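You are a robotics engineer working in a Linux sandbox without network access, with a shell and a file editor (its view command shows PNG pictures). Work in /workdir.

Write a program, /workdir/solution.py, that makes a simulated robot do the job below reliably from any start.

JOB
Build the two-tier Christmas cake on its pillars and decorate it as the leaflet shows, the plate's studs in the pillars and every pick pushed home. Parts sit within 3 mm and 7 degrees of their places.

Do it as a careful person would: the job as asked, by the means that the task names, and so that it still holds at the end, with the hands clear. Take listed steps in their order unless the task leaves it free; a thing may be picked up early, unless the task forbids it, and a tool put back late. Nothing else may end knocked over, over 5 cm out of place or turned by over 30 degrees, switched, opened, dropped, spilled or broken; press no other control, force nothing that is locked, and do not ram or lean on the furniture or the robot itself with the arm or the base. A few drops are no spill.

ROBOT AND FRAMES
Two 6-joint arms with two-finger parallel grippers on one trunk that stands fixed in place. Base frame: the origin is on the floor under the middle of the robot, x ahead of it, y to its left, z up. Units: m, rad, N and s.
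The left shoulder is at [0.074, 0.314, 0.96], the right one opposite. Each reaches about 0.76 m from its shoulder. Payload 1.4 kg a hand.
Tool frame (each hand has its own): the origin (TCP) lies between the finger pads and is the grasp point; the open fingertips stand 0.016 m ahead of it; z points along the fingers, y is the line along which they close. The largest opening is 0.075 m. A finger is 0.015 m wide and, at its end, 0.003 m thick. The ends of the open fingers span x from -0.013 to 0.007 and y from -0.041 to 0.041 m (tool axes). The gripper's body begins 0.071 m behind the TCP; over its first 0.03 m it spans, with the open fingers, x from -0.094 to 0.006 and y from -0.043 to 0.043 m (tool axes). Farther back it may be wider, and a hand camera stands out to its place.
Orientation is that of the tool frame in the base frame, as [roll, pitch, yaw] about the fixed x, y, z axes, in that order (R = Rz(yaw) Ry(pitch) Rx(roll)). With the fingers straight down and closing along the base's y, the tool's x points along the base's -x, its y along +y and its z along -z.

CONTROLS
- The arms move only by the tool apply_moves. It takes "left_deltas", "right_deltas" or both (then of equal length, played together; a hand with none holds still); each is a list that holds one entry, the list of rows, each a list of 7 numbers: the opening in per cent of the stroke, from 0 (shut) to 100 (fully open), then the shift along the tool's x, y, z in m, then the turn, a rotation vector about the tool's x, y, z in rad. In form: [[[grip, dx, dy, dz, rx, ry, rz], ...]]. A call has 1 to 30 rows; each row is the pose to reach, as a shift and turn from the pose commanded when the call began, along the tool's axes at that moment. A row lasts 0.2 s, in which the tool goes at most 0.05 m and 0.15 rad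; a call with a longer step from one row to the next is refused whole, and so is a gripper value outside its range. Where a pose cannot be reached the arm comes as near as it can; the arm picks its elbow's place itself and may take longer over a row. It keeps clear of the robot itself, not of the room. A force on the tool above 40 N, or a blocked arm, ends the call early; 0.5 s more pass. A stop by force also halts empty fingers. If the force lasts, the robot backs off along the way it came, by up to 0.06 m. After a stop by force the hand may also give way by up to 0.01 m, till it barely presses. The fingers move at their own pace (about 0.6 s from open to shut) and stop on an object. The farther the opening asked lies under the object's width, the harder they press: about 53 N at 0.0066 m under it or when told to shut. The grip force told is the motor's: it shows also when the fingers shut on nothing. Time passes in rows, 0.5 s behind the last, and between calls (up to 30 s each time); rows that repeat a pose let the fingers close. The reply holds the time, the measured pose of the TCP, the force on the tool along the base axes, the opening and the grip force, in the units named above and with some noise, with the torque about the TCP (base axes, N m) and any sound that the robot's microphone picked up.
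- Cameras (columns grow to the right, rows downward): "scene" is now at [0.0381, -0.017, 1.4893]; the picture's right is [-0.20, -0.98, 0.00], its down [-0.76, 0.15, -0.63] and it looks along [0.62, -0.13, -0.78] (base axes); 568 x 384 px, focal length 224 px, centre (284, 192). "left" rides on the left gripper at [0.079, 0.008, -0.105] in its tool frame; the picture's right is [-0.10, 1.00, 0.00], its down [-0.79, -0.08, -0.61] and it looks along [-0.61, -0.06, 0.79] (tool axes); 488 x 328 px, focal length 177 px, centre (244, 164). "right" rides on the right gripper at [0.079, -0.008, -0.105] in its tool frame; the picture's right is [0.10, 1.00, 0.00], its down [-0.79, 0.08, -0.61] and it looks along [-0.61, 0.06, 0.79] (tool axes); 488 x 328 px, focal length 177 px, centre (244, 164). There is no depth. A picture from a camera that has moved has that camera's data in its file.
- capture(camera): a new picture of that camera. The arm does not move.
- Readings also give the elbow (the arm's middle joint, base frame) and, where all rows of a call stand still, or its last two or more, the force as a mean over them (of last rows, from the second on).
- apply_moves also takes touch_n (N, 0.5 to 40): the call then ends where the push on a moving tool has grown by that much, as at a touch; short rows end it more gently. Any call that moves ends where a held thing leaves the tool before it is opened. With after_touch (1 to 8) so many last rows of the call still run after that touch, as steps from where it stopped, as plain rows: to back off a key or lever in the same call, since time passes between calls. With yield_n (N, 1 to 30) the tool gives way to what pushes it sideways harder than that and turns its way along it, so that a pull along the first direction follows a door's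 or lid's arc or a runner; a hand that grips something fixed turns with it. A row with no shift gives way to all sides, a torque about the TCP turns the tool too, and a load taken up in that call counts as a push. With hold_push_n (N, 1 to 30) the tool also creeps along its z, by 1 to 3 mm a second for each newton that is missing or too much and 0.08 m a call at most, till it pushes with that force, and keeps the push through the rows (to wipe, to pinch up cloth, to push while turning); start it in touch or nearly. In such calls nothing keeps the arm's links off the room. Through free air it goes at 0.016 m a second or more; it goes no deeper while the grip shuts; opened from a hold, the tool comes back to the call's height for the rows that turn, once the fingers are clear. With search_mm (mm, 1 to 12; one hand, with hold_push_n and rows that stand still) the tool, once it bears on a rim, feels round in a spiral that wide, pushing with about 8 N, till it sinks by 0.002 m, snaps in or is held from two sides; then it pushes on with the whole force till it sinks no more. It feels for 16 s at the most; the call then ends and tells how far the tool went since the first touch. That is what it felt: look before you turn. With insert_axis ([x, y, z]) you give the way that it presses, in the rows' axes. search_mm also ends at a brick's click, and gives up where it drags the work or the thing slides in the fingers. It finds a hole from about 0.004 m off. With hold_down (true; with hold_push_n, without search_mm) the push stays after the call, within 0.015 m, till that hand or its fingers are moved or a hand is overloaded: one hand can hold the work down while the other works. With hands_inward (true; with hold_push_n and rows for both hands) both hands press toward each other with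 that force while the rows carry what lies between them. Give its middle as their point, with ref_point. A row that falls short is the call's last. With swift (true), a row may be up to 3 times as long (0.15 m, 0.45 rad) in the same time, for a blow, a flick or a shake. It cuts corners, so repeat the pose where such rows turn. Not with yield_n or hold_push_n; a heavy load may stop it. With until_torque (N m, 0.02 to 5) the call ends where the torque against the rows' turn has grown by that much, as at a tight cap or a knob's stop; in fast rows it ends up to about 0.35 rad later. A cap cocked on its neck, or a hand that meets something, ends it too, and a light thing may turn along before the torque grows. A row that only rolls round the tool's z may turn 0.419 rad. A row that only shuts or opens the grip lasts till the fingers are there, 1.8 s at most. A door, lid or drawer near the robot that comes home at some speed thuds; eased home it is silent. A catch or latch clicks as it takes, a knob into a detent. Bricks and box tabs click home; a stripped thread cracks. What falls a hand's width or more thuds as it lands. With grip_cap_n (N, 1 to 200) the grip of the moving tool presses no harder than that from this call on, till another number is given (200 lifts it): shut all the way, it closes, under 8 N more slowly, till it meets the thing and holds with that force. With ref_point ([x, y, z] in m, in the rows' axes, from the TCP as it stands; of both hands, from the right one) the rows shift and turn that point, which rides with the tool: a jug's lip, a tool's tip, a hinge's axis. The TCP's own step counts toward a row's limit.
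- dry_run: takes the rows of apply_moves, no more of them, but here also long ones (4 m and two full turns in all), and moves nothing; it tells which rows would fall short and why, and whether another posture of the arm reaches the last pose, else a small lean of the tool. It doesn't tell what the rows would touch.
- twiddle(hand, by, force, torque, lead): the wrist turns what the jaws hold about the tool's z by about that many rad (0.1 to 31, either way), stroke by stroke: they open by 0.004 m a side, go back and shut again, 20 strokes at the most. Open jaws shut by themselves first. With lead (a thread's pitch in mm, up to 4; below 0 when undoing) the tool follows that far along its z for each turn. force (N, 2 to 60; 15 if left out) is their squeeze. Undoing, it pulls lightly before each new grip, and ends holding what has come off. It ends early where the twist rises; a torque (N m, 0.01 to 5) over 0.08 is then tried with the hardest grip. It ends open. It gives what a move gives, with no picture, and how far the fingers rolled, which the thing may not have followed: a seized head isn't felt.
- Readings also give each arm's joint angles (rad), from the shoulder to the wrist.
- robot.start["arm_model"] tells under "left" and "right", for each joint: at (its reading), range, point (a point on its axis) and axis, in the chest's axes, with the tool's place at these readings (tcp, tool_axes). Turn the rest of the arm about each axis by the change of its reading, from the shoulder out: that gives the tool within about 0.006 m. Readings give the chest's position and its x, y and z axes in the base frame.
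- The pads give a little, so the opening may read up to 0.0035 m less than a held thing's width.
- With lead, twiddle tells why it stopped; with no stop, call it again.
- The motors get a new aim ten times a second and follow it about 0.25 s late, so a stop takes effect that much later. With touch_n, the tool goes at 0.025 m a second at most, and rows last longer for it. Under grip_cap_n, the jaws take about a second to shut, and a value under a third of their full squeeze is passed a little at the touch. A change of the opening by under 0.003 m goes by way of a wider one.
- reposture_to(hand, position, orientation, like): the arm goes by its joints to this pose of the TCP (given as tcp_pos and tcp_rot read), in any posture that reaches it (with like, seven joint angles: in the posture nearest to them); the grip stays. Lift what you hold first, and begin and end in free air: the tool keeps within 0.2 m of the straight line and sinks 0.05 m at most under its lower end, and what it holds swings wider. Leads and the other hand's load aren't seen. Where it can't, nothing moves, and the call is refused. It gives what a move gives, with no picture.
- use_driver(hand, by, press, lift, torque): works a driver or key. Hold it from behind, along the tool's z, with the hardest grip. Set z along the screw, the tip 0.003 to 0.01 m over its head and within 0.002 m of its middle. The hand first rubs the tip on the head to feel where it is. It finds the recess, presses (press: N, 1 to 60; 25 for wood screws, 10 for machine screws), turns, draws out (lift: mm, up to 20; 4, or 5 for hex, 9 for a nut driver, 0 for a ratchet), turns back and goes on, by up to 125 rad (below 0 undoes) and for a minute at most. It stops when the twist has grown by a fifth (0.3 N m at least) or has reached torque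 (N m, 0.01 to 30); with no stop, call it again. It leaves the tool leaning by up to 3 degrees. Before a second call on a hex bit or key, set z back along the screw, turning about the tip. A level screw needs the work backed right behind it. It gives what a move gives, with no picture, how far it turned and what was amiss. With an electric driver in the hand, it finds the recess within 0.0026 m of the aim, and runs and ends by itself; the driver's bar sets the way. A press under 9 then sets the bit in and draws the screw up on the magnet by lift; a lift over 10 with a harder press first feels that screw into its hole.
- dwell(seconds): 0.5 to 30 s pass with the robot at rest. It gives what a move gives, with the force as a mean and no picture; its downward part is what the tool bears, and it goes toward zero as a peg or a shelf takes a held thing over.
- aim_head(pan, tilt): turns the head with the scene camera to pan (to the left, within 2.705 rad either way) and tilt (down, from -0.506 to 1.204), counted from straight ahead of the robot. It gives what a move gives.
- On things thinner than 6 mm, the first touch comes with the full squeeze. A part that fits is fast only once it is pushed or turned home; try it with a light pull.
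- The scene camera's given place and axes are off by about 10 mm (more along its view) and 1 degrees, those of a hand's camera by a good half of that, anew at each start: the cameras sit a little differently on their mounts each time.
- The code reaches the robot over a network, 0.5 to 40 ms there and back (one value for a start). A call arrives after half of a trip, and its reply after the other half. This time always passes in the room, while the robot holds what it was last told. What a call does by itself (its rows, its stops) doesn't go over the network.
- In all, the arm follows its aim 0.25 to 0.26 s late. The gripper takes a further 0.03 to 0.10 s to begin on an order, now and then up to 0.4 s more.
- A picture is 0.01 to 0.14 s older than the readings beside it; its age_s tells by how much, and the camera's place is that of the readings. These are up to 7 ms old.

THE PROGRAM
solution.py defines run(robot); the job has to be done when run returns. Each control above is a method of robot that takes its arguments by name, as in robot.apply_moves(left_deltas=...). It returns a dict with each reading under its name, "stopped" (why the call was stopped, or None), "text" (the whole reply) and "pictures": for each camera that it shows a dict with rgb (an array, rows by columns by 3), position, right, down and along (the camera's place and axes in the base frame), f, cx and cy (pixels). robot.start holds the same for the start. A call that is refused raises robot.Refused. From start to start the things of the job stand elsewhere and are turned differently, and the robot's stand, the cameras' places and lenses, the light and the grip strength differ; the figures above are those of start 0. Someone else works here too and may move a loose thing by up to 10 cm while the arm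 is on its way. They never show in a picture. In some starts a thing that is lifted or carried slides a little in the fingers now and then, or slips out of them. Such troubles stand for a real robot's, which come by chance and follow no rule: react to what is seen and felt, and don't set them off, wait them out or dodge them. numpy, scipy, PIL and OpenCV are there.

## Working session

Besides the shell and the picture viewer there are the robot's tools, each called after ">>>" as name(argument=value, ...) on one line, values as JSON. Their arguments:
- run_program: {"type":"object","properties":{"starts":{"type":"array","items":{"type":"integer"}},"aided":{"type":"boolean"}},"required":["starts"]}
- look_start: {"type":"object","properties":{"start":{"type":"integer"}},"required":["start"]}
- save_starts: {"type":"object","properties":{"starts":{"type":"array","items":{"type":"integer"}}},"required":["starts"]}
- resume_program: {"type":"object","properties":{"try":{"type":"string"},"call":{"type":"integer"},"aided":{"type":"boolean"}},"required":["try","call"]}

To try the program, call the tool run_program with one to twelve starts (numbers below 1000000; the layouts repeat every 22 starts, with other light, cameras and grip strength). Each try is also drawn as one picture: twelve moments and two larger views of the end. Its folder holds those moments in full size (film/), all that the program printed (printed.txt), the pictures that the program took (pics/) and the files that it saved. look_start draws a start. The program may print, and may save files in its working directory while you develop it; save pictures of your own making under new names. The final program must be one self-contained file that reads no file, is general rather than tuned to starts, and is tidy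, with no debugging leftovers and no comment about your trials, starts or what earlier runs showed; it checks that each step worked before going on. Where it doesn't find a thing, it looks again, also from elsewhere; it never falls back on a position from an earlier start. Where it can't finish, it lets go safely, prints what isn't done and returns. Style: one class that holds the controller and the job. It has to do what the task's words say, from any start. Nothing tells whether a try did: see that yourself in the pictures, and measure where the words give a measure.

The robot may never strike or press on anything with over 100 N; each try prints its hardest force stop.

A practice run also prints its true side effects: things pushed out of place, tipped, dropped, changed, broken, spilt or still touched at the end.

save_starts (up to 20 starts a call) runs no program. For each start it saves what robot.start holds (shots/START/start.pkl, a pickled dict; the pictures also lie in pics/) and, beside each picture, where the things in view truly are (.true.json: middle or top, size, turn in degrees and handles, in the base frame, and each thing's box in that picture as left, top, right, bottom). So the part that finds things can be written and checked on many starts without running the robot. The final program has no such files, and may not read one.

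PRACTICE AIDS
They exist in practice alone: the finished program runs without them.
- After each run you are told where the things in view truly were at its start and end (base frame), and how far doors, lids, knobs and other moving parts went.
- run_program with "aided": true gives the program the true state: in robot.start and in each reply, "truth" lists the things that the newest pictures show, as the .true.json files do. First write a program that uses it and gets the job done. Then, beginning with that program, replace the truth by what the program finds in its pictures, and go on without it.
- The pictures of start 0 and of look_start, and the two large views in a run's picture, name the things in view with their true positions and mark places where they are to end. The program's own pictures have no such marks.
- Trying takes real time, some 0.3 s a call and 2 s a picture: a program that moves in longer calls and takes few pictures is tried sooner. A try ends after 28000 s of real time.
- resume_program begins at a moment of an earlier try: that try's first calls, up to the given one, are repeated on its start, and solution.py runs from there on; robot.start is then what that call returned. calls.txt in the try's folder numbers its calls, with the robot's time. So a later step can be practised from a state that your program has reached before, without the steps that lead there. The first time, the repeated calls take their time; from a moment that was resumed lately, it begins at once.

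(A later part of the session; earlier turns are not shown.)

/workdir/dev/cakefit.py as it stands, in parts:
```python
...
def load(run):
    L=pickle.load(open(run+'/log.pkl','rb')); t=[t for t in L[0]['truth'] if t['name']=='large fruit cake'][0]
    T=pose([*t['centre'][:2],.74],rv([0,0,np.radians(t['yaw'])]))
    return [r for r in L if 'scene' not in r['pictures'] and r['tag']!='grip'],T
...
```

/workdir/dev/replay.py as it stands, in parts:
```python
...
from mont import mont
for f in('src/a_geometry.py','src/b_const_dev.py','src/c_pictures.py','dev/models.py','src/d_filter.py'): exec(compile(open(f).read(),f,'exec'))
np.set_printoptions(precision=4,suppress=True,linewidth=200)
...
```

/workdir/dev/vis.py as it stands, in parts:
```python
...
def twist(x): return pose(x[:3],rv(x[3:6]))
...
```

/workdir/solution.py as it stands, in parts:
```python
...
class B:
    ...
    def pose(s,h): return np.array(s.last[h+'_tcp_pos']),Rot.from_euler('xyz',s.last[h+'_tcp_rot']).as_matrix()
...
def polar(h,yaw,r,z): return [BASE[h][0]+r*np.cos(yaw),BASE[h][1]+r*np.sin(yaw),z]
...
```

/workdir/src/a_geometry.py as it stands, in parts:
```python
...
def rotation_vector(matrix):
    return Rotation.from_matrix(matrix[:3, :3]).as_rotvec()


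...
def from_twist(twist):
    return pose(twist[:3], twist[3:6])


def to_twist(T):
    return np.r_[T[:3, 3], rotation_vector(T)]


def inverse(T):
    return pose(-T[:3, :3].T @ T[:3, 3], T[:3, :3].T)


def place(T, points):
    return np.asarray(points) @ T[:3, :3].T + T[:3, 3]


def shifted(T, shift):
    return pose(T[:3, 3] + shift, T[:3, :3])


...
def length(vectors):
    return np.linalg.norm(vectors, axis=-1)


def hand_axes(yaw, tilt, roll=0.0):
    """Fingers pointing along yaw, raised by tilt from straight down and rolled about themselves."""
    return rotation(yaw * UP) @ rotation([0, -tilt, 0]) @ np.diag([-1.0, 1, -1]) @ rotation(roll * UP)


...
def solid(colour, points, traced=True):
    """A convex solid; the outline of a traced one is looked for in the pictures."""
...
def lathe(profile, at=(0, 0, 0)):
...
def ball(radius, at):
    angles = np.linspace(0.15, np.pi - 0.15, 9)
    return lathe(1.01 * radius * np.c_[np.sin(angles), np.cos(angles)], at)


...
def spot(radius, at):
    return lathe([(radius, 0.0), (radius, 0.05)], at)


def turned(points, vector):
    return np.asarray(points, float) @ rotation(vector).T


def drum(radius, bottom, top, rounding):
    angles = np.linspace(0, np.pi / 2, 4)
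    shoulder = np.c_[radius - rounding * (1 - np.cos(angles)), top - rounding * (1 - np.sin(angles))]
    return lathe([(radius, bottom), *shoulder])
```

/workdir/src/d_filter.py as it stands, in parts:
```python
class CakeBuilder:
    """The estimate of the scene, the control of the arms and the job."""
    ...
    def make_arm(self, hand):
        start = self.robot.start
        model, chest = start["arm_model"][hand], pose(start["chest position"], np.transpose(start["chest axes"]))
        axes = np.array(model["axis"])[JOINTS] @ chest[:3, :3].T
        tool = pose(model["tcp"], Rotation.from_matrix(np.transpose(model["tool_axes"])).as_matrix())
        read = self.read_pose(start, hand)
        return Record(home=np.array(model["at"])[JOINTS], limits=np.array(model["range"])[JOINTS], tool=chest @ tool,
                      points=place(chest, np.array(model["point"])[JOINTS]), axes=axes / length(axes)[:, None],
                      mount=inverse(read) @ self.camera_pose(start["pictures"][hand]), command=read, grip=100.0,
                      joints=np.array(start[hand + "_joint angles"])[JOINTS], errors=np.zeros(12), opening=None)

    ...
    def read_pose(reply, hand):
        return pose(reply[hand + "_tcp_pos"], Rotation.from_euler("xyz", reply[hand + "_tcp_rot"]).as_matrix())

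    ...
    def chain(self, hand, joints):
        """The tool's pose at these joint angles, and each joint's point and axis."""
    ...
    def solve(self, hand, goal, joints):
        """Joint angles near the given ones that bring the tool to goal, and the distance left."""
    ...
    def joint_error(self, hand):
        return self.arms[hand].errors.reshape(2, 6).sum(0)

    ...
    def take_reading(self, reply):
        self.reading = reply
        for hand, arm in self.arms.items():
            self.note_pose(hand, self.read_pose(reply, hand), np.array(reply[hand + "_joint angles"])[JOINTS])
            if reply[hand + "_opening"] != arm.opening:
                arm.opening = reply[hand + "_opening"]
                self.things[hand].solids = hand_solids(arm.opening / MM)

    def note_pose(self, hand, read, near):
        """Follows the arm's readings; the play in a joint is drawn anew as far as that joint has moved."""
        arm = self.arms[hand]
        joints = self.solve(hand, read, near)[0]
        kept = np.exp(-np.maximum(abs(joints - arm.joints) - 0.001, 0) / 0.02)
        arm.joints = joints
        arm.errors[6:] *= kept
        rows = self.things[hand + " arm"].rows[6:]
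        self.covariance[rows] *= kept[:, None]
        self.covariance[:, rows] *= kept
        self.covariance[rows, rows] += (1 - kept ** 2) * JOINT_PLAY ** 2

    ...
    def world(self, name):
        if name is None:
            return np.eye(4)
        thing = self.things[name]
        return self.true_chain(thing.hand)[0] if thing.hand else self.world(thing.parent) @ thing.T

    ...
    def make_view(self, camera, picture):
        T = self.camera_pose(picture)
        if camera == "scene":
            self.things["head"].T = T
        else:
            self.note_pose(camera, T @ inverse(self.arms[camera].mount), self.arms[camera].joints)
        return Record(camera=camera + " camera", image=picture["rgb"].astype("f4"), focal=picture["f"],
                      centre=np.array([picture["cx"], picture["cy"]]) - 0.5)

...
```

```bash
cd /workdir; cat > src/b_models.py <<'E'


def finger(side, opening):
    stations = ((16.1, -3.9, 0, 2.6), (-10.1, -27.8, 0.6, 7.3), (-50, -66, 3.3, 23.7))
    rings = [np.array([(6.9, inner, z), (6.9, outer, z), (back, inner, z), (back, inner + 1.5, z)])
             for z, back, inner, outer in stations]
    return [solid("dark", (np.vstack(pair) + [0, opening / 2, 0]) * [1, side, 1]) for pair in zip(rings, rings[1:])]


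def hand_solids(opening):
    """The fingers, their carriage, the wrist and the camera on its stalk."""
    width = max(opening / 2 + 26, 44)
    behind = [box((-92, 8), (-width, width), (-62, -48)), box((-92, 4), (-44, 44), (-90, -62)),
              lathe([(30, -90), (30, -240)], (-44, 0, 0)), box((83, 102), (-18, 18), (-132, -108)),
              box((-20, 85), (-12, 12), (-122, -114))]
    return finger(1, opening) + finger(-1, opening) + [solid("dark", points, False) for points in behind]


def spread(millimetres, degrees):
    """Standard deviations of a twist."""
    return np.r_[np.ones(3) * millimetres * MM, np.ones(3) * degrees * DEG]


THIRDS = np.arange(3) * 120 * DEG
TABLE_Z = 0.74
CAKE_TOP, SMALL_TOP, PILLAR_TOP, PLATE_TOP, PEG_TOP, BLOCK_TOP = 87.4, 60.7, 69.8, 4.0, 37.5, 36.0
STUD, PIN, SPIKE = 10.5, 20.0, 75.0
PILLAR_HOLES = [polar(52.3, angle + 90 * DEG, CAKE_TOP) for angle in THIRDS]
HOLLY_HOLES = [polar(69.4, angle + 30 * DEG, CAKE_TOP) for angle in THIRDS]
CENTRE_HOLE = np.array([0, 0, CAKE_TOP])
LEAF = [(x, y, z) for x, half in ((0, 0), (3.2, 3), (10.8, 6.8), (18.1, 0)) for y in (-half, half) for z in (0, 3.1)]
FLAKE_ARM = [(x, y, z) for half, z in ((0, 0), (5.4, 13.6), (0, 21.6)) for x in (-half, half) for y in (-3.7, 3.7)]

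# Parts have their origin where they bear on what carries them, with z up.
MODELS = {
    "table": [solid("table", box((0, 30), (-450, 450), (-0.1, 0))),
              solid("table", box((1, 600), (-580, 580), (-30, 0)), False)],
    "cake": [solid("icing", drum(90, 36.3, CAKE_TOP, 5.3)), solid("red", lathe([(90.1, 18), (90.1, 36.3)])),
             solid("red", lathe([(94, 0), (94, 20)]), False), solid("board", lathe([(114.8, 11.3), (114.8, 11.8)])),
             *(solid("hole", spot(6.2, hole)) for hole in PILLAR_HOLES),
             *(solid("hole", spot(2.9, hole)) for hole in (CENTRE_HOLE, *HOLLY_HOLES))],
    "small cake": [solid("icing", drum(50, 24.5, SMALL_TOP, 5.5)), solid("red", lathe([(50.2, 6), (50.2, 24.5)])),
                   solid("red", lathe([(53, 0), (53, 9)]), False), solid("hole", spot(2.9, (0, 0, SMALL_TOP)))],
    "plate": [solid("white", lathe([(67.4, 0.2), (68, 0.8), (68, 3.3), (67.4, PLATE_TOP)])),
              solid("icing", lathe([(5.9, PLATE_TOP), (5.9, PEG_TOP - 3.4), (4.2, PEG_TOP)])),
              *(solid("dot", spot(2.8, polar(60.8, angle + 90 * DEG, PLATE_TOP))) for angle in THIRDS)],
    "block": [solid("wood", box((-90, 90), (-105, 105), (BLOCK_TOP - 0.1, BLOCK_TOP))),
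              solid("side", box((-89, 89), (-104, 104), (0, BLOCK_TOP - 1)), False)],
    "pillar": [solid("white", lathe(profile)) for profile in (
        [(4, -SPIKE), (6.05, 4 - SPIKE), (6.05, 0)], [(10.6, 0), (10.6, 3.4), (8, 11.4)], [(8.3, 11.4), (7.4, 51.6)],
        [(7.4, 51.6), (11.05, 58.8), (11.05, PILLAR_TOP)])],
    "tree": [solid("green", lathe(profile)) for profile in (
        [(16, 0.4), (8.9, 18.8)], [(11.9, 18.8), (5, 35.3)], [(8.1, 35.3), (0.6, 52.2)])],
    "holly": [*(solid("red", ball(5.4, polar(5, angle + 30 * DEG, 8.6))) for angle in THIRDS),
              *(solid("green", turned(LEAF, (angle - 30 * DEG) * UP)) for angle in THIRDS)],
    "snowflake": [*(solid("gold", turned(FLAKE_ARM, (0, angle, 0)) + [0, 0, 26.3]) for angle in np.arange(6) * 60 * DEG),
                  solid("gold", lathe([(5.7, 0), (5.7, 3.8)]))],
}
# The holes of the block: x, y, the height of the part's seat and the part's yaw in degrees.
BLOCK_HOLES = {"tree": (-30, -11.6, 36, 0), "snowflake": (40, -11.8, 36, 0),
               "holly 1": (-55, -79.7, 36, 0), "holly 2": (5, -79.7, 36, 40), "holly 3": (65, -79.7, 36, 80),
               "pillar 1": (-60, 70.1, 80, 0), "pillar 2": (0, 70.1, 80, 0), "pillar 3": (60, 70.1, 80, 0)}

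JOINT_ERROR = np.array([0.015, 0.015, 0.02, 0.03, 0.02, 0.05])
JOINT_PLAY = np.array([0.003, 0.0025, 0.003, 0.0035, 0.0035, 0.005])
JOINT_FRICTION = np.array([0.001, 0.003, 0.005, 0.011, 0.005, 0.004])  # lead that just sets a joint going
MODEL_ERROR = spread(0.2, 0.15)
E
rm -f src/b_const_dev.py
python3 - <<'E'
s=open('src/d_filter.py').read()
s=s.replace("errors=np.zeros(12), opening=None)","errors=np.zeros(12), opening=None,\n                      bias=np.zeros(6), sense=np.zeros(6))")
s=s.replace('''            self.note_pose(hand, self.read_pose(reply, hand), np.array(reply[hand + "_joint angles"])[JOINTS])
''','''            joints = np.array(reply[hand + "_joint angles"])[JOINTS]
            self.note_joints(hand, (joints + self.solve(hand, self.read_pose(reply, hand), joints)[0]) / 2)
''')
s=s.replace("def note_pose(self, hand, read, near):","def note_joints(self, hand, joints):").replace("        joints = self.solve(hand, read, near)[0]\n        kept","        kept")
s=s.replace('''            self.note_pose(camera, T @ inverse(self.arms[camera].mount), self.arms[camera].joints)
''','''            arm = self.arms[camera]
            self.note_joints(camera, self.solve(camera, T @ inverse(arm.mount), arm.joints)[0])
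''')
open('src/d_filter.py','w').write(s)
E
cat > src/e_motion.py <<'E'

    # ------------------------------------------------------------ moving

    def joints_for(self, hand, goal, near=None):
        """Motor angles that put the hand truly at goal, or None where that is out of easy reach."""
        arm = self.arms[hand]
        flange = goal @ inverse(self.things[hand].T)
        if near is None:
            outward = place(flange, (0, 0, -0.19)) - arm.points[0]
            near = np.array([-np.arctan2(outward[1], outward[0]), 0.6, 1.5, 0.2, np.pi / 2, 0])
        joints, miss = self.solve(hand, flange, near)
        motors = joints - self.joint_error(hand)
        points = self.chain(hand, motors)[1]
        stretch = length(points[3] - points[1]) / (length(points[2] - points[1]) + length(points[3] - points[2]))
        inside = np.minimum(motors - arm.limits[:, 0], arm.limits[:, 1] - motors).min()
        return motors if miss < 1e-4 and stretch < 0.988 and inside > 0.04 else None

    def send(self, hand, path, still=2, **options):
        """Takes the motors through a list of joint angles, leading each joint by what its friction needs."""
        arm, poses, before = self.arms[hand], [], self.arms[hand].joints
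        for joints in path:
            arm.sense = np.clip(arm.sense + (joints - before) / 0.001 * (abs(joints - before) > 0.0005), -1, 1)
            poses.append(self.chain(hand, joints + arm.bias + arm.sense * JOINT_FRICTION)[0])
            before = joints
        return self.play(hand, poses + poses[-1:] * still, **options)

    def play(self, hand, poses, **options):
        """Commands the poses as rows; False if the robot stopped on the way."""
        arm, rows, before = self.arms[hand], [], self.arms[hand].command
        for T in poses:
            step = to_twist(inverse(before) @ T)
            count = int(max(length(step[:3]) / 0.045, length(step[3:]) / 0.14)) + 1
            rows += [before @ from_twist(step * (k + 1) / count) for k in range(count)]
            before = T
        for first in range(0, len(rows), 30):
            part = rows[first:first + 30]
            deltas = [[arm.grip, *map(float, to_twist(inverse(arm.command) @ T))] for T in part]
            self.take_reading(self.robot.apply_moves(**{hand + "_deltas": [deltas]}, **options))
            arm.command = part[-1]
            if self.reading["stopped"]:
                arm.command, arm.bias = self.chain(hand, arm.joints)[0], np.zeros(6)
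                return False
        return True

    def straight(self, hand, goal, step):
        """Motor angles along the straight way to goal, a step apart; None if it leaves the reach."""
        start, path, near = self.world(hand), [], self.arms[hand].joints
        shift, turn = goal[:3, 3] - start[:3, 3], rotation_vector(inverse(start) @ goal)
        count = int(max(length(shift), 0.3 * length(turn)) / step) + 1
        for share in np.arange(1, count + 1) / count:
            flange = shifted(start, share * shift) @ pose(turn=share * turn) @ inverse(self.things[hand].T)
            near, miss = self.solve(hand, flange, near)
            if miss > 3 * MM:
                return None
            path.append(near - self.joint_error(hand))
        return path

    def slide(self, hand, goal, step=0.02, **options):
        path = self.straight(hand, goal, step)
        return path is not None and self.send(hand, path, **options)

    def settle(self, hand, goal, within=0.6 * MM, tries=4, step=0.01):
        """Moves to goal in free air and works off what the soft joints fall short by."""
        arm = self.arms[hand]
        for _ in range(tries):
            path = self.straight(hand, goal, step)
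            if path is None or not self.send(hand, path, still=3):
                return False
            arm.bias = np.clip(arm.bias + 0.8 * (path[-1] - arm.joints), -0.04, 0.04)
            miss = to_twist(inverse(goal) @ self.world(hand))
            if max(length(miss[:3]), 0.08 * length(miss[3:])) < within:
                return True
        return False

    def set_grip(self, hand, opening, force=None):
        """Opens or shuts the fingers to a width in m."""
        arm = self.arms[hand]
        arm.grip = float(np.clip(opening / 0.075 * 100, 0, 100))
        self.play(hand, [arm.command] * (8 if force else 2), **({"grip_cap_n": force} if force else {}))
E
cat > dev/build.py <<'E'
import sys,glob
parts=sorted(glob.glob('/workdir/src/[a-z]_*.py'))
s=''.join(open(p).read() for p in parts if not (len(sys.argv)>1 and p.endswith('z_run.py')))
for p in sys.argv[1:]: s+='\n\n'+open(p).read()
open('/workdir/solution.py','w').write(s)
E
cat > /tmp/x1.py <<'E'
def run(robot):
    np.set_printoptions(precision=1,suppress=True,linewidth=200,formatter={'float':lambda x:'%5.1f'%x})
    b=CakeBuilder(robot); rng=np.random.default_rng(1); import pickle; log=[]
    send=b.send
    def spy(hand,path,**k):
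        q0=b.arms[hand].joints.copy(); r=send(hand,path,**k); a=b.arms[hand]
        log.append((hand,q0,path[-1],a.joints.copy(),b.solve(hand,a.command,a.joints)[0])); return r
    b.send=spy
    for h,p,yaw in(('left',[.58,-.0,.98],-30),('right',[.55,-.3,.92],0)):
        goal=pose(p,hand_axes(yaw*DEG,55*DEG)); out=[]
        for i in range(22):
            n=len(log); ok=b.settle(h,goal,step=.03 if i==0 else .01,tries=5)
            out.append('%d:%.1f'%(len(log)-n,length((b.world(h)-goal)[:3,3])*1e3))
            goal=shifted(goal,rng.normal(size=3)*.002 if i%2 else [0,0,.02*(-1)**(i//2)])
        print(h,*out)
        b.slide(h,pose([.3,.4 if h=='left' else -.3,1.],hand_axes(0,20*DEG)),.04)
    pickle.dump(log,open('servo.pkl','wb'))
E
python3 dev/build.py /tmp/x1.py
```

```text
(no output)
```

>>> run_program(starts=[5,3,13])

```text
start 5: the program ran to its end; ended at 262 s after 185 calls; force stops 0; side effects: none; picture: runs/010_start5/film.png
truly, at the start (base frame, m): large fruit cake middle [0.564, -0.054, 0.783], turned -108.0 degrees; cake pillar middle [0.577, 0.324, 0.817], turned -85.0 degrees; holly pick middle [0.431, 0.306, 0.773], turned -85.0 degrees; cake pillar middle [0.582, 0.264, 0.817], turned -85.0 degrees; holly pick middle [0.435, 0.248, 0.773], turned -45.0 degrees; cake pillar middle [0.587, 0.204, 0.817], turned -85.0 degrees; holly pick middle [0.438, 0.189, 0.773], turned -5.0 degrees; sugar fir tree middle [0.498, 0.287, 0.792], turned -85.0 degrees; separator plate middle [0.463, -0.41, 0.763], turned -98.0 degrees; small fruit cake middle [0.627, -0.3, 0.77], turned -74.0 degrees; snowflake topper middle [0.504, 0.217, 0.789], turned -85.0 degrees; pillar block middle [0.512, 0.258, 0.758], turned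 -85.0 degrees
truly, at the end (base frame, m): large fruit cake middle [0.564, -0.054, 0.783], turned -108.0 degrees; cake pillar middle [0.577, 0.324, 0.817], turned -85.0 degrees; holly pick middle [0.431, 0.306, 0.773], turned -85.0 degrees; cake pillar middle [0.582, 0.264, 0.817], turned -85.0 degrees; holly pick middle [0.435, 0.248, 0.773], turned -45.0 degrees; cake pillar middle [0.587, 0.204, 0.817], turned -85.0 degrees; holly pick middle [0.438, 0.189, 0.773], turned -5.0 degrees; sugar fir tree middle [0.498, 0.287, 0.792], turned -85.0 degrees; separator plate middle [0.463, -0.41, 0.763], turned -98.0 degrees; small fruit cake middle [0.627, -0.3, 0.77], turned -74.0 degrees; snowflake topper middle [0.504, 0.217, 0.789], turned -85.0 degrees; pillar block middle [0.512, 0.258, 0.758], turned -85.0 degrees
left 5:0.8 5:1.3 5:0.6 2:0.3 5:3.9 5:3.7 5:1.4 5:0.6 5:2.4 5:1.8 5:2.3 5:1.3 5:1.1 1:0.6 5:1.1 5:4.0 5:3.8 5:2.2 5:6.5 5:4.7 5:1.4 5:3.0
right 3:0.5 4:0.3 5:3.9 5:1.4 5:2.2 5:1.4 1:0.6 5:1.6 2:0.6 5:3.7 1:0.3 2:0.5 5:2.1 3:0.4 5:1.2 5:0.7 5:2.8 5:1.6 2:0.5 5:1.8 1:0.5 1:0.4

start 3: the program ran to its end; ended at 275 s after 200 calls; force stops 0; side effects: none; picture: runs/010_start3/film.png
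truly, at the start (base frame, m): large fruit cake middle [0.551, -0.042, 0.783], turned -107.0 degrees; cake pillar middle [0.598, 0.283, 0.817], turned -109.0 degrees; holly pick middle [0.458, 0.327, 0.773], turned -109.0 degrees; cake pillar middle [0.578, 0.226, 0.817], turned -109.0 degrees; holly pick middle [0.438, 0.272, 0.773], turned -69.0 degrees; cake pillar middle [0.559, 0.17, 0.817], turned -109.0 degrees; holly pick middle [0.417, 0.217, 0.773], turned -29.0 degrees; sugar fir tree middle [0.511, 0.282, 0.792], turned -109.0 degrees; separator plate middle [0.488, -0.303, 0.763], turned -106.0 degrees; small fruit cake middle [0.671, -0.292, 0.77], turned -128.0 degrees; snowflake topper middle [0.488, 0.215, 0.789], turned -109.0 degrees; pillar block middle [0.512, 0.249, 0.758], turned -109.0 degrees
truly, at the end (base frame, m): large fruit cake middle [0.551, -0.042, 0.783], turned -107.0 degrees; cake pillar middle [0.598, 0.283, 0.817], turned -109.0 degrees; holly pick middle [0.458, 0.327, 0.773], turned -109.0 degrees; cake pillar middle [0.578, 0.226, 0.817], turned -109.0 degrees; holly pick middle [0.438, 0.272, 0.773], turned -69.0 degrees; cake pillar middle [0.559, 0.17, 0.817], turned -109.0 degrees; holly pick middle [0.417, 0.217, 0.773], turned -29.0 degrees; sugar fir tree middle [0.511, 0.282, 0.792], turned -109.0 degrees; separator plate middle [0.488, -0.303, 0.763], turned -106.0 degrees; small fruit cake middle [0.671, -0.292, 0.77], turned -128.0 degrees; snowflake topper middle [0.488, 0.215, 0.789], turned -109.0 degrees; pillar block middle [0.512, 0.249, 0.758], turned -109.0 degrees
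left 5:2.1 5:3.8 5:2.3 5:2.3 5:2.1 5:1.9 5:2.8 5:0.4 4:0.4 5:2.8 5:1.8 5:0.7 5:5.4 2:0.5 5:1.3 5:2.0 5:2.5 1:0.4 5:3.2 5:2.6 3:0.5 5:0.7
right 5:1.5 5:6.0 5:1.5 5:4.4 5:1.0 3:0.4 5:4.5 3:0.5 5:3.6 5:2.2 5:2.6 5:3.4 3:0.5 5:1.1 5:2.7 5:3.8 1:0.4 5:4.8 5:0.6 5:3.0 5:1.3 3:0.5

start 13: the program ran to its end; ended at 279 s after 202 calls; force stops 0; side effects: none; picture: runs/010_start13/film.png
truly, at the start (base frame, m): large fruit cake middle [0.627, 0.015, 0.783], turned -112.0 degrees; holly pick middle [0.431, 0.344, 0.773], turned -90.0 degrees; cake pillar middle [0.578, 0.288, 0.817], turned -90.0 degrees; holly pick middle [0.431, 0.286, 0.773], turned -50.0 degrees; cake pillar middle [0.578, 0.228, 0.817], turned -90.0 degrees; holly pick middle [0.429, 0.227, 0.773], turned -10.0 degrees; sugar fir tree middle [0.496, 0.319, 0.792], turned -90.0 degrees; separator plate middle [0.476, -0.385, 0.763], turned -55.0 degrees; small fruit cake middle [0.661, -0.222, 0.77], turned -98.0 degrees; snowflake topper middle [0.496, 0.249, 0.789], turned -90.0 degrees; pillar block middle [0.508, 0.289, 0.758], turned -90.0 degrees
truly, at the end (base frame, m): large fruit cake middle [0.627, 0.015, 0.783], turned -112.0 degrees; cake pillar middle [0.578, 0.348, 0.817], turned -90.0 degrees; holly pick middle [0.431, 0.344, 0.773], turned -90.0 degrees; cake pillar middle [0.578, 0.288, 0.817], turned -90.0 degrees; holly pick middle [0.431, 0.286, 0.773], turned -50.0 degrees; cake pillar middle [0.578, 0.228, 0.817], turned -90.0 degrees; holly pick middle [0.429, 0.227, 0.773], turned -10.0 degrees; sugar fir tree middle [0.496, 0.319, 0.792], turned -90.0 degrees; separator plate middle [0.476, -0.385, 0.763], turned -55.0 degrees; small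 fruit cake middle [0.661, -0.222, 0.77], turned -98.0 degrees; snowflake topper middle [0.496, 0.249, 0.789], turned -90.0 degrees; pillar block middle [0.508, 0.289, 0.758], turned -90.0 degrees
left 5:6.3 5:4.5 5:0.3 5:3.9 5:0.6 5:0.5 5:4.6 5:2.3 5:3.2 3:0.5 5:0.9 5:1.2 1:0.5 5:1.8 4:0.6 5:3.4 5:1.4 5:0.6 5:1.8 5:4.5 5:1.8 5:3.7
right 5:3.4 5:0.4 5:2.3 4:0.3 5:2.5 1:0.2 1:0.6 5:3.0 5:3.4 1:0.4 5:1.5 5:2.9 5:2.0 5:2.5 5:1.2 5:4.3 5:4.2 5:3.9 5:4.5 5:0.4 5:2.7 5:2.3
```

```bash
cd /workdir; python3 - <<'E'
import pickle,numpy as np,cv2
np.set_printoptions(precision=1,suppress=True,linewidth=200,formatter={'float':lambda x:'%5.1f'%x})
im=np.full((3*2*170,6*300,3),255,'u1')
for r,s in enumerate((5,3,13)):
    L=pickle.load(open(f'runs/010_start{s}/servo.pkl','rb'))
    for hand,q0,g,q,c in L:
        row=2*r+(hand=='right')
        for j in range(6):
            x=(q-q0)[j]*1e3; y=(c-q)[j]*1e3
            cv2.circle(im,(int(j*300+150+np.clip(x,-35,35)*4),int(row*170+85-np.clip(y,-27,27)*3)),2,(200,0,0),-1)
    if s==5:
        for hand,q0,g,q,c in L[17:37]: print('want',(g-q0)*1e3,'push',(c-q0)*1e3,'got',(q-q0)*1e3,'lag',(c-q)*1e3)
for j in range(6):
    cv2.line(im,(j*300+150,0),(j*300+150,2000),(0,0,0),1)
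    for row in range(6):
        for v in(-10,0,10): cv2.line(im,(j*300+10,row*170+85-v*3),(j*300+290,row*170+85-v*3),(0,0,0) if v==0 else (200,200,200),1)
cv2.imwrite('/tmp/z.png',im)
E
```

```text
want [ -0.7 -13.9  18.2  -1.9  -0.2   0.7] push [ -2.1 -14.0  17.1 -13.1   0.1   0.3] got [ -0.1 -10.3  19.8  -2.0  -0.1  -0.1] lag [ -2.0  -3.7  -2.7 -11.1   0.2   0.4]
want [ -0.6  -3.6  -1.5   0.0  -0.1   0.7] push [ -2.5  -6.6 -11.5 -11.1   0.2   1.8] got [ -1.1  -3.7  -2.8  -1.5   0.7   0.5] lag [ -1.4  -2.9  -8.7  -9.6  -0.6   1.3]
want [  0.5   0.1   1.3   1.5  -0.8   0.2] push [ -0.5  -2.9  -1.3   8.5  -5.2   1.4] got [  1.8  -0.1  -0.4   3.0  -0.2  -0.1] lag [ -2.3  -2.8  -0.8   5.4  -5.0   1.6]
want [ -1.3   0.2   1.7  -1.5  -0.6   0.4] push [ -3.8  -2.6   1.7 -12.2  -8.6   1.8] got [ -1.5  -0.7   1.7  -2.6  -0.7   0.8] lag [ -2.3  -2.0  -0.0  -9.6  -7.9   1.1]
want [  0.2   0.8  -0.0   1.1   0.1  -0.4] push [ -2.1   1.2  -0.1   3.3  -7.9   0.7] got [ -0.4   0.5   8.5   1.4   0.0   0.3] lag [ -1.7   0.7  -8.6   1.9  -7.9   0.4]
want [  0.6  -3.6 -81.7  76.7   0.1  -0.8] push [ -1.2  -5.5 -98.5  88.2  -7.9  -0.2] got [ -1.4  -0.1 -91.4  76.0  -5.1  -1.5] lag [  0.2  -5.4  -7.1  12.1  -2.8   1.3]
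want [  2.0  -3.5   9.8   0.6   5.1   0.8] push [  3.8  -8.2  10.7  12.6  11.0   1.9] got [  3.5  -8.3  26.4  -1.1   7.1  -0.1] lag [  0.3   0.1 -15.7  13.7   3.9   2.0]
want [ -1.5   4.8 -16.6   1.7  -2.0   0.8] push [ -2.3   9.9 -39.0  15.1  -7.5   2.7] got [ -0.7   3.7 -27.2   3.0  -2.3   0.2] lag [ -1.6   6.2 -11.8  12.2  -5.3   2.4]
want [ -0.8   1.0  10.6  -1.2   0.3   0.6] push [ -2.8   7.0   6.7  -2.2  -5.0   2.9] got [ -1.0  -1.8  26.3  -5.5   0.9   0.6] lag [ -1.8   8.8 -19.6   3.3  -5.9   2.4]
want [  0.2   2.9 -15.7   4.3  -0.6   0.1] push [ -1.7  11.1 -42.2  20.1  -6.5   2.4] got [  0.0   1.5 -21.4   2.4  -0.0   0.0] lag [ -1.7   9.7 -20.9  17.7  -6.5   2.4]
want [ -0.8  -5.6  14.1   0.4  -1.4  -0.6] push [ -2.6  -2.2   2.1  17.7  -7.7  -0.4] got [ -0.3  -2.3  13.0  -1.2  -0.2  -0.2] lag [ -2.3   0.1 -10.8  18.9  -7.5  -0.2]
want [ -0.5  -3.3   1.2   1.6  -1.2  -0.4] push [ -2.7  -2.6  -9.9  20.1  -8.4  -0.5] got [  0.1  -0.9   0.3   0.1   0.1   0.1] lag [ -2.8  -1.7 -10.1  20.0  -8.5  -0.6]
want [ -0.6  -2.4   0.9   1.4  -1.2  -0.4] push [ -3.3  -3.6  -9.4  21.1  -9.5  -0.9] got [ -1.5   0.2  -2.8   6.6  -1.0  -0.0] lag [ -1.8  -3.9  -6.6  14.5  -8.5  -0.9]
want [  0.9  -2.7   3.7  -5.2  -0.2  -0.4] push [ -0.2  -6.0  -3.6 -11.7  -8.7  -1.2] got [  1.5   0.7  -3.9   0.2  -1.4  -0.6] lag [ -1.7  -6.7   0.3 -11.8  -7.3  -0.6]
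want [ -0.6  -3.4   7.7  -5.4   1.2   0.2] push [ -2.7  -9.5   6.5 -16.1  -0.2  -0.5] got [ -3.1  -2.3   7.0  -5.8   0.4   0.3] lag [  0.3  -7.2  -0.6 -10.4  -0.6  -0.7]
want [  2.5   2.8  73.6 -76.5   0.8  -0.1] push [  4.0   1.9  72.9 -87.0   0.1  -0.8] got [  4.8  -0.7  72.9 -74.8   2.3   0.2] lag [ -0.8   2.6  -0.0 -12.2  -2.2  -1.0]
want [ -2.3   3.5   0.7  -1.8  -1.5  -0.2] push [ -4.6   5.3   0.5 -13.6  -9.5  -1.2] got [ -3.5  -0.3   8.4 -10.1  -1.7   0.8] lag [ -1.1   5.6  -7.9  -3.5  -7.8  -1.9]
want [  1.2   3.8  -7.7   8.3   0.2  -1.0] push [  1.1   8.7 -24.1  25.2  -7.6  -6.9] got [  1.0   2.8 -20.1  11.3  -2.7  -1.6] lag [  0.0   5.8  -4.0  13.9  -4.9  -5.3]
want [  0.2   1.0  12.3  -2.9   2.9   0.6] push [  0.2   6.6  15.8 -10.4   7.4  -2.5] got [ -0.5   1.1  14.8  -1.4   2.4   0.5] lag [  0.7   5.5   1.0  -9.0   4.9  -3.0]
want [  0.7  -0.1  -2.5  -1.5   0.4   0.1] push [  2.0   5.4 -11.0 -10.1   5.3  -3.0] got [  1.1   0.3  -2.5  -0.3   0.1  -0.2] lag [  0.8   5.1  -8.5  -9.8   5.2  -2.8]
```

View /tmp/z.png

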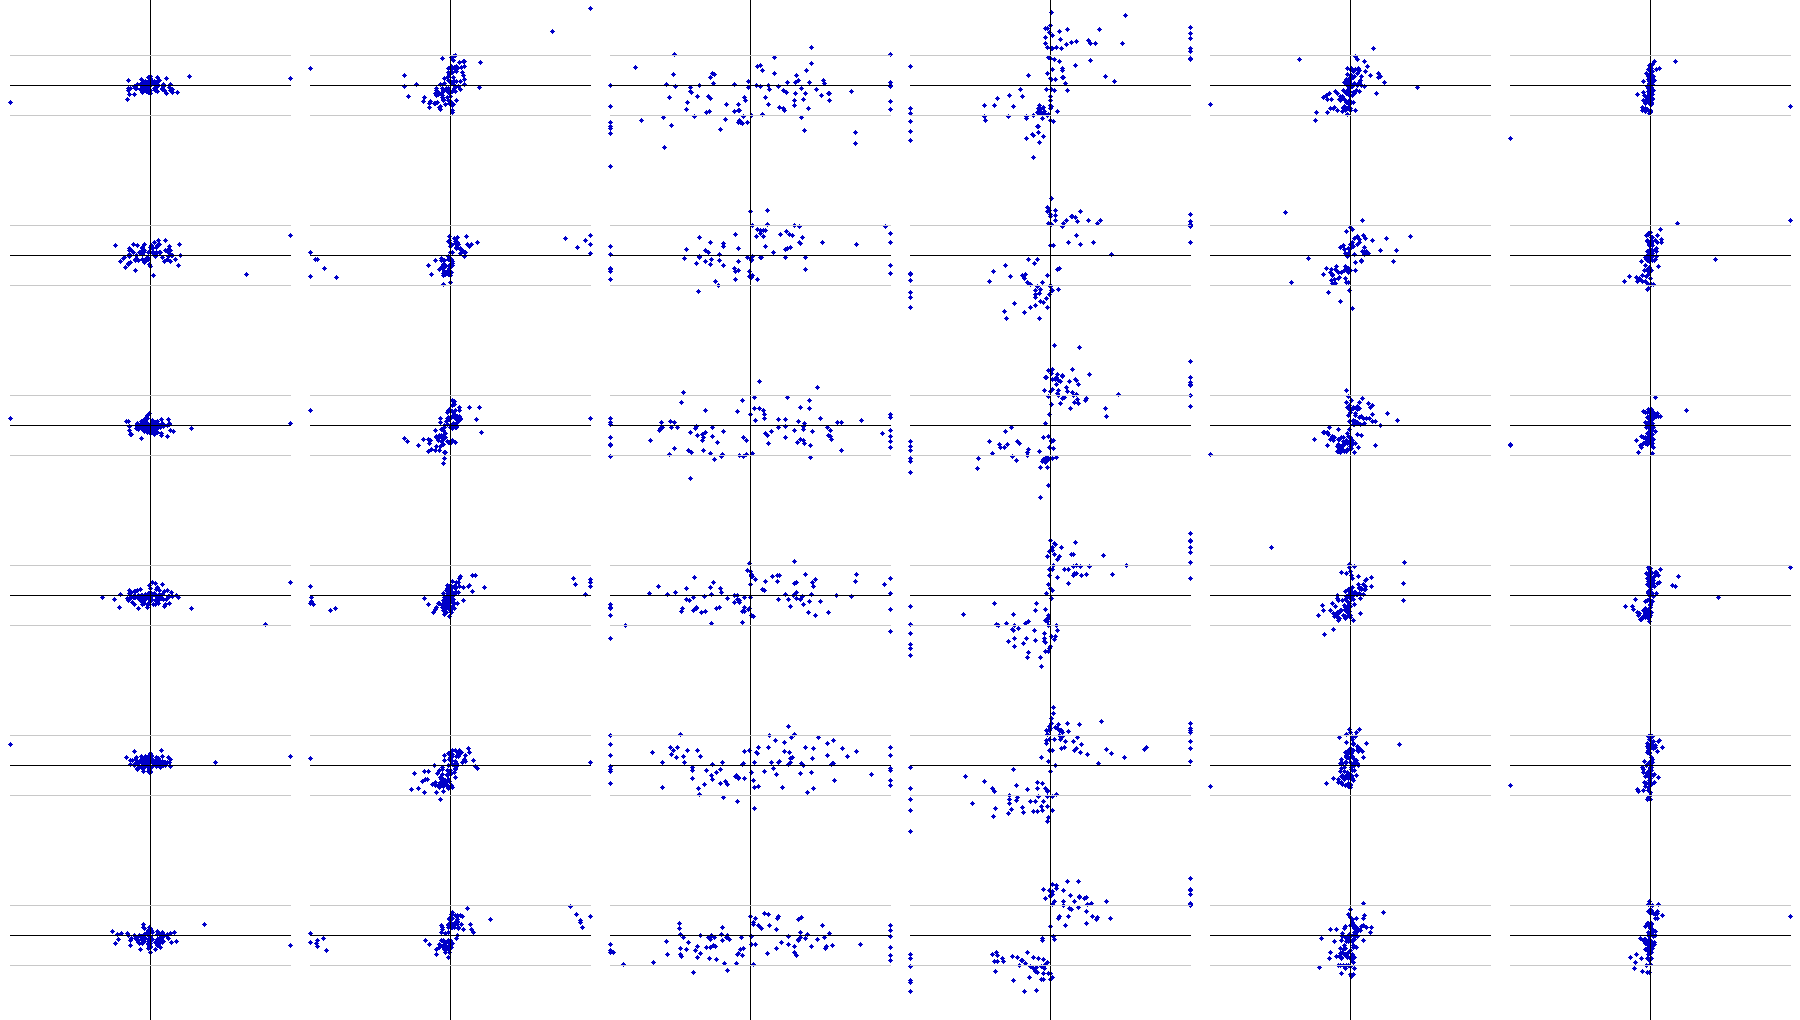

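```bash
cd /workdir; cat > /tmp/x1.py <<'E'
def run(robot):
    np.set_printoptions(precision=1,suppress=True,linewidth=200,formatter={'float':lambda x:'%4.1f'%x})
    b=CakeBuilder(robot); rng=np.random.default_rng(1); import pickle; log=[]
    F2=np.array([0,2,0,9,4,3])*1e-3; F3=np.array([.5,3,2,11,5,4])*1e-3; DI=np.array([3,7,10,18,8,6])*1e-3
    for h,p,yaw in(('left',[.58,-.0,.98],-30),('right',[.55,-.3,.92],0)):
        home=pose(p,hand_axes(yaw*DEG,55*DEG)); a=b.arms[h]; b.slide(h,home,.03,still=5)
        for name,F,n,gain,dither in(('plain',0*F2,6,.8,0),('comp',F2,6,.7,0),('slow',F3,14,.7,0),('dither',0*F2,4,.9,1)):
            E=[]; bias=np.zeros(6); sense=np.zeros(6)
            for i in range(6):
                goal=shifted(home,rng.normal(size=3)*.003+[0,0,.01*(-1)**i]); qg=b.solve(h,goal,a.joints)[0]; e=[]
                for k in range(4):
                    sense=np.clip(sense+(qg-a.joints)/.001*(abs(qg-a.joints)>.0007),-1,1)
                    c0=b.solve(h,a.command,a.joints)[0]; c1=qg+bias+sense*F; t=np.arange(1,n+1)/n; t=t*t*(3-2*t); q0=a.joints
                    rows=[c0+(c1-c0)*s for s in t]
                    if dither: rows+=[c1+DI*(1-j/12)*(-1)**j for j in range(12)]
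                    b.play(h,[b.chain(h,r)[0] for r in rows+[c1]*3]); log.append((h,name,q0,qg,a.joints,c0,c1))
                    bias+=gain*(qg-a.joints); d=(b.chain(h,a.joints)[0]-goal)[:3,3]*1e3; e.append([length(d[:2]),abs(d[2])])
                E.append(e)
            E=np.array(E); print(h,name,'xy',np.sqrt((E[...,0]**2).mean(0)),'z',np.sqrt((E[...,1]**2).mean(0)))
        b.slide(h,pose([.3,.4 if h=='left' else -.3,1.],hand_axes(0,20*DEG)),.04)
    pickle.dump(log,open('servo.pkl','wb'))
E
python3 dev/build.py /tmp/x1.py
```

```text
(no output)
```

>>> run_program(starts=[5,13])

```text
start 5: the program ran to its end; ended at 636 s after 196 calls; force stops 0; side effects: none; picture: runs/011_start5/film.png
truly, at the start (base frame, m): large fruit cake middle [0.564, -0.054, 0.783], turned -108.0 degrees; cake pillar middle [0.577, 0.324, 0.817], turned -85.0 degrees; holly pick middle [0.431, 0.306, 0.773], turned -85.0 degrees; cake pillar middle [0.582, 0.264, 0.817], turned -85.0 degrees; holly pick middle [0.435, 0.248, 0.773], turned -45.0 degrees; cake pillar middle [0.587, 0.204, 0.817], turned -85.0 degrees; holly pick middle [0.438, 0.189, 0.773], turned -5.0 degrees; sugar fir tree middle [0.498, 0.287, 0.792], turned -85.0 degrees; separator plate middle [0.463, -0.41, 0.763], turned -98.0 degrees; small fruit cake middle [0.627, -0.3, 0.77], turned -74.0 degrees; snowflake topper middle [0.504, 0.217, 0.789], turned -85.0 degrees; pillar block middle [0.512, 0.258, 0.758], turned -85.0 degrees
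truly, at the end (base frame, m): large fruit cake middle [0.564, -0.054, 0.783], turned -108.0 degrees; cake pillar middle [0.577, 0.324, 0.817], turned -85.0 degrees; holly pick middle [0.431, 0.306, 0.773], turned -85.0 degrees; cake pillar middle [0.582, 0.264, 0.817], turned -85.0 degrees; holly pick middle [0.435, 0.248, 0.773], turned -45.0 degrees; cake pillar middle [0.587, 0.204, 0.817], turned -85.0 degrees; holly pick middle [0.438, 0.189, 0.773], turned -5.0 degrees; sugar fir tree middle [0.498, 0.287, 0.792], turned -85.0 degrees; separator plate middle [0.463, -0.41, 0.763], turned -98.0 degrees; small fruit cake middle [0.627, -0.3, 0.77], turned -74.0 degrees; snowflake topper middle [0.504, 0.217, 0.789], turned -85.0 degrees; pillar block middle [0.512, 0.258, 0.758], turned -85.0 degrees
left plain xy [ 3.0  1.1  0.8  0.9] z [ 3.3  1.8  2.7  1.6]
left comp xy [ 1.3  1.0  1.1  1.1] z [ 2.6  1.8  2.0  1.2]
left slow xy [ 0.9  1.2  1.0  1.2] z [ 1.8  1.0  1.7  2.2]
left dither xy [ 2.1  1.6  1.9  1.6] z [ 3.5  2.7  3.3  2.3]
right plain xy [ 2.3  1.1  1.0  1.3] z [ 1.5  1.2  0.9  0.9]
right comp xy [ 0.8  0.7  0.6  0.9] z [ 2.5  0.8  0.7  1.3]
right slow xy [ 1.2  0.9  1.0  1.0] z [ 1.2  0.9  0.7  0.7]
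right dither xy [ 1.5  2.0  1.9  2.1] z [ 2.2  2.4  1.6  2.5]

start 13: the program ran to its end; ended at 632 s after 196 calls; force stops 0; side effects: none; picture: runs/011_start13/film.png
truly, at the start (base frame, m): large fruit cake middle [0.627, 0.015, 0.783], turned -112.0 degrees; holly pick middle [0.431, 0.344, 0.773], turned -90.0 degrees; cake pillar middle [0.578, 0.288, 0.817], turned -90.0 degrees; holly pick middle [0.431, 0.286, 0.773], turned -50.0 degrees; cake pillar middle [0.578, 0.228, 0.817], turned -90.0 degrees; holly pick middle [0.429, 0.227, 0.773], turned -10.0 degrees; sugar fir tree middle [0.496, 0.319, 0.792], turned -90.0 degrees; separator plate middle [0.476, -0.385, 0.763], turned -55.0 degrees; small fruit cake middle [0.661, -0.222, 0.77], turned -98.0 degrees; snowflake topper middle [0.496, 0.249, 0.789], turned -90.0 degrees; pillar block middle [0.508, 0.289, 0.758], turned -90.0 degrees
truly, at the end (base frame, m): large fruit cake middle [0.627, 0.015, 0.783], turned -112.0 degrees; cake pillar middle [0.578, 0.348, 0.817], turned -90.0 degrees; holly pick middle [0.431, 0.344, 0.773], turned -90.0 degrees; cake pillar middle [0.578, 0.288, 0.817], turned -90.0 degrees; holly pick middle [0.431, 0.286, 0.773], turned -50.0 degrees; cake pillar middle [0.578, 0.228, 0.817], turned -90.0 degrees; holly pick middle [0.429, 0.227, 0.773], turned -10.0 degrees; sugar fir tree middle [0.496, 0.319, 0.792], turned -90.0 degrees; separator plate middle [0.476, -0.385, 0.763], turned -55.0 degrees; small fruit cake middle [0.661, -0.222, 0.77], turned -98.0 degrees; snowflake topper middle [0.496, 0.249, 0.789], turned -90.0 degrees; pillar block middle [0.508, 0.289, 0.758], turned -90.0 degrees
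left plain xy [ 2.5  1.1  1.3  0.9] z [ 2.7  1.9  1.3  1.3]
left comp xy [ 0.9  0.6  0.8  1.2] z [ 2.8  0.6  1.2  2.0]
left slow xy [ 0.8  1.1  0.9  1.1] z [ 2.0  0.6  1.4  1.3]
left dither xy [ 1.4  1.2  1.4  1.2] z [ 3.2  2.2  1.2  1.8]
right plain xy [ 2.4  1.2  0.8  0.8] z [ 0.9  0.9  0.7  0.9]
right comp xy [ 1.0  0.8  0.8  0.7] z [ 1.8  0.5  1.1  0.5]
right slow xy [ 1.0  0.6  1.0  0.7] z [ 1.1  0.6  0.6  0.6]
right dither xy [ 1.5  1.2  1.9  1.4] z [ 1.2  0.9  1.6  1.0]
```

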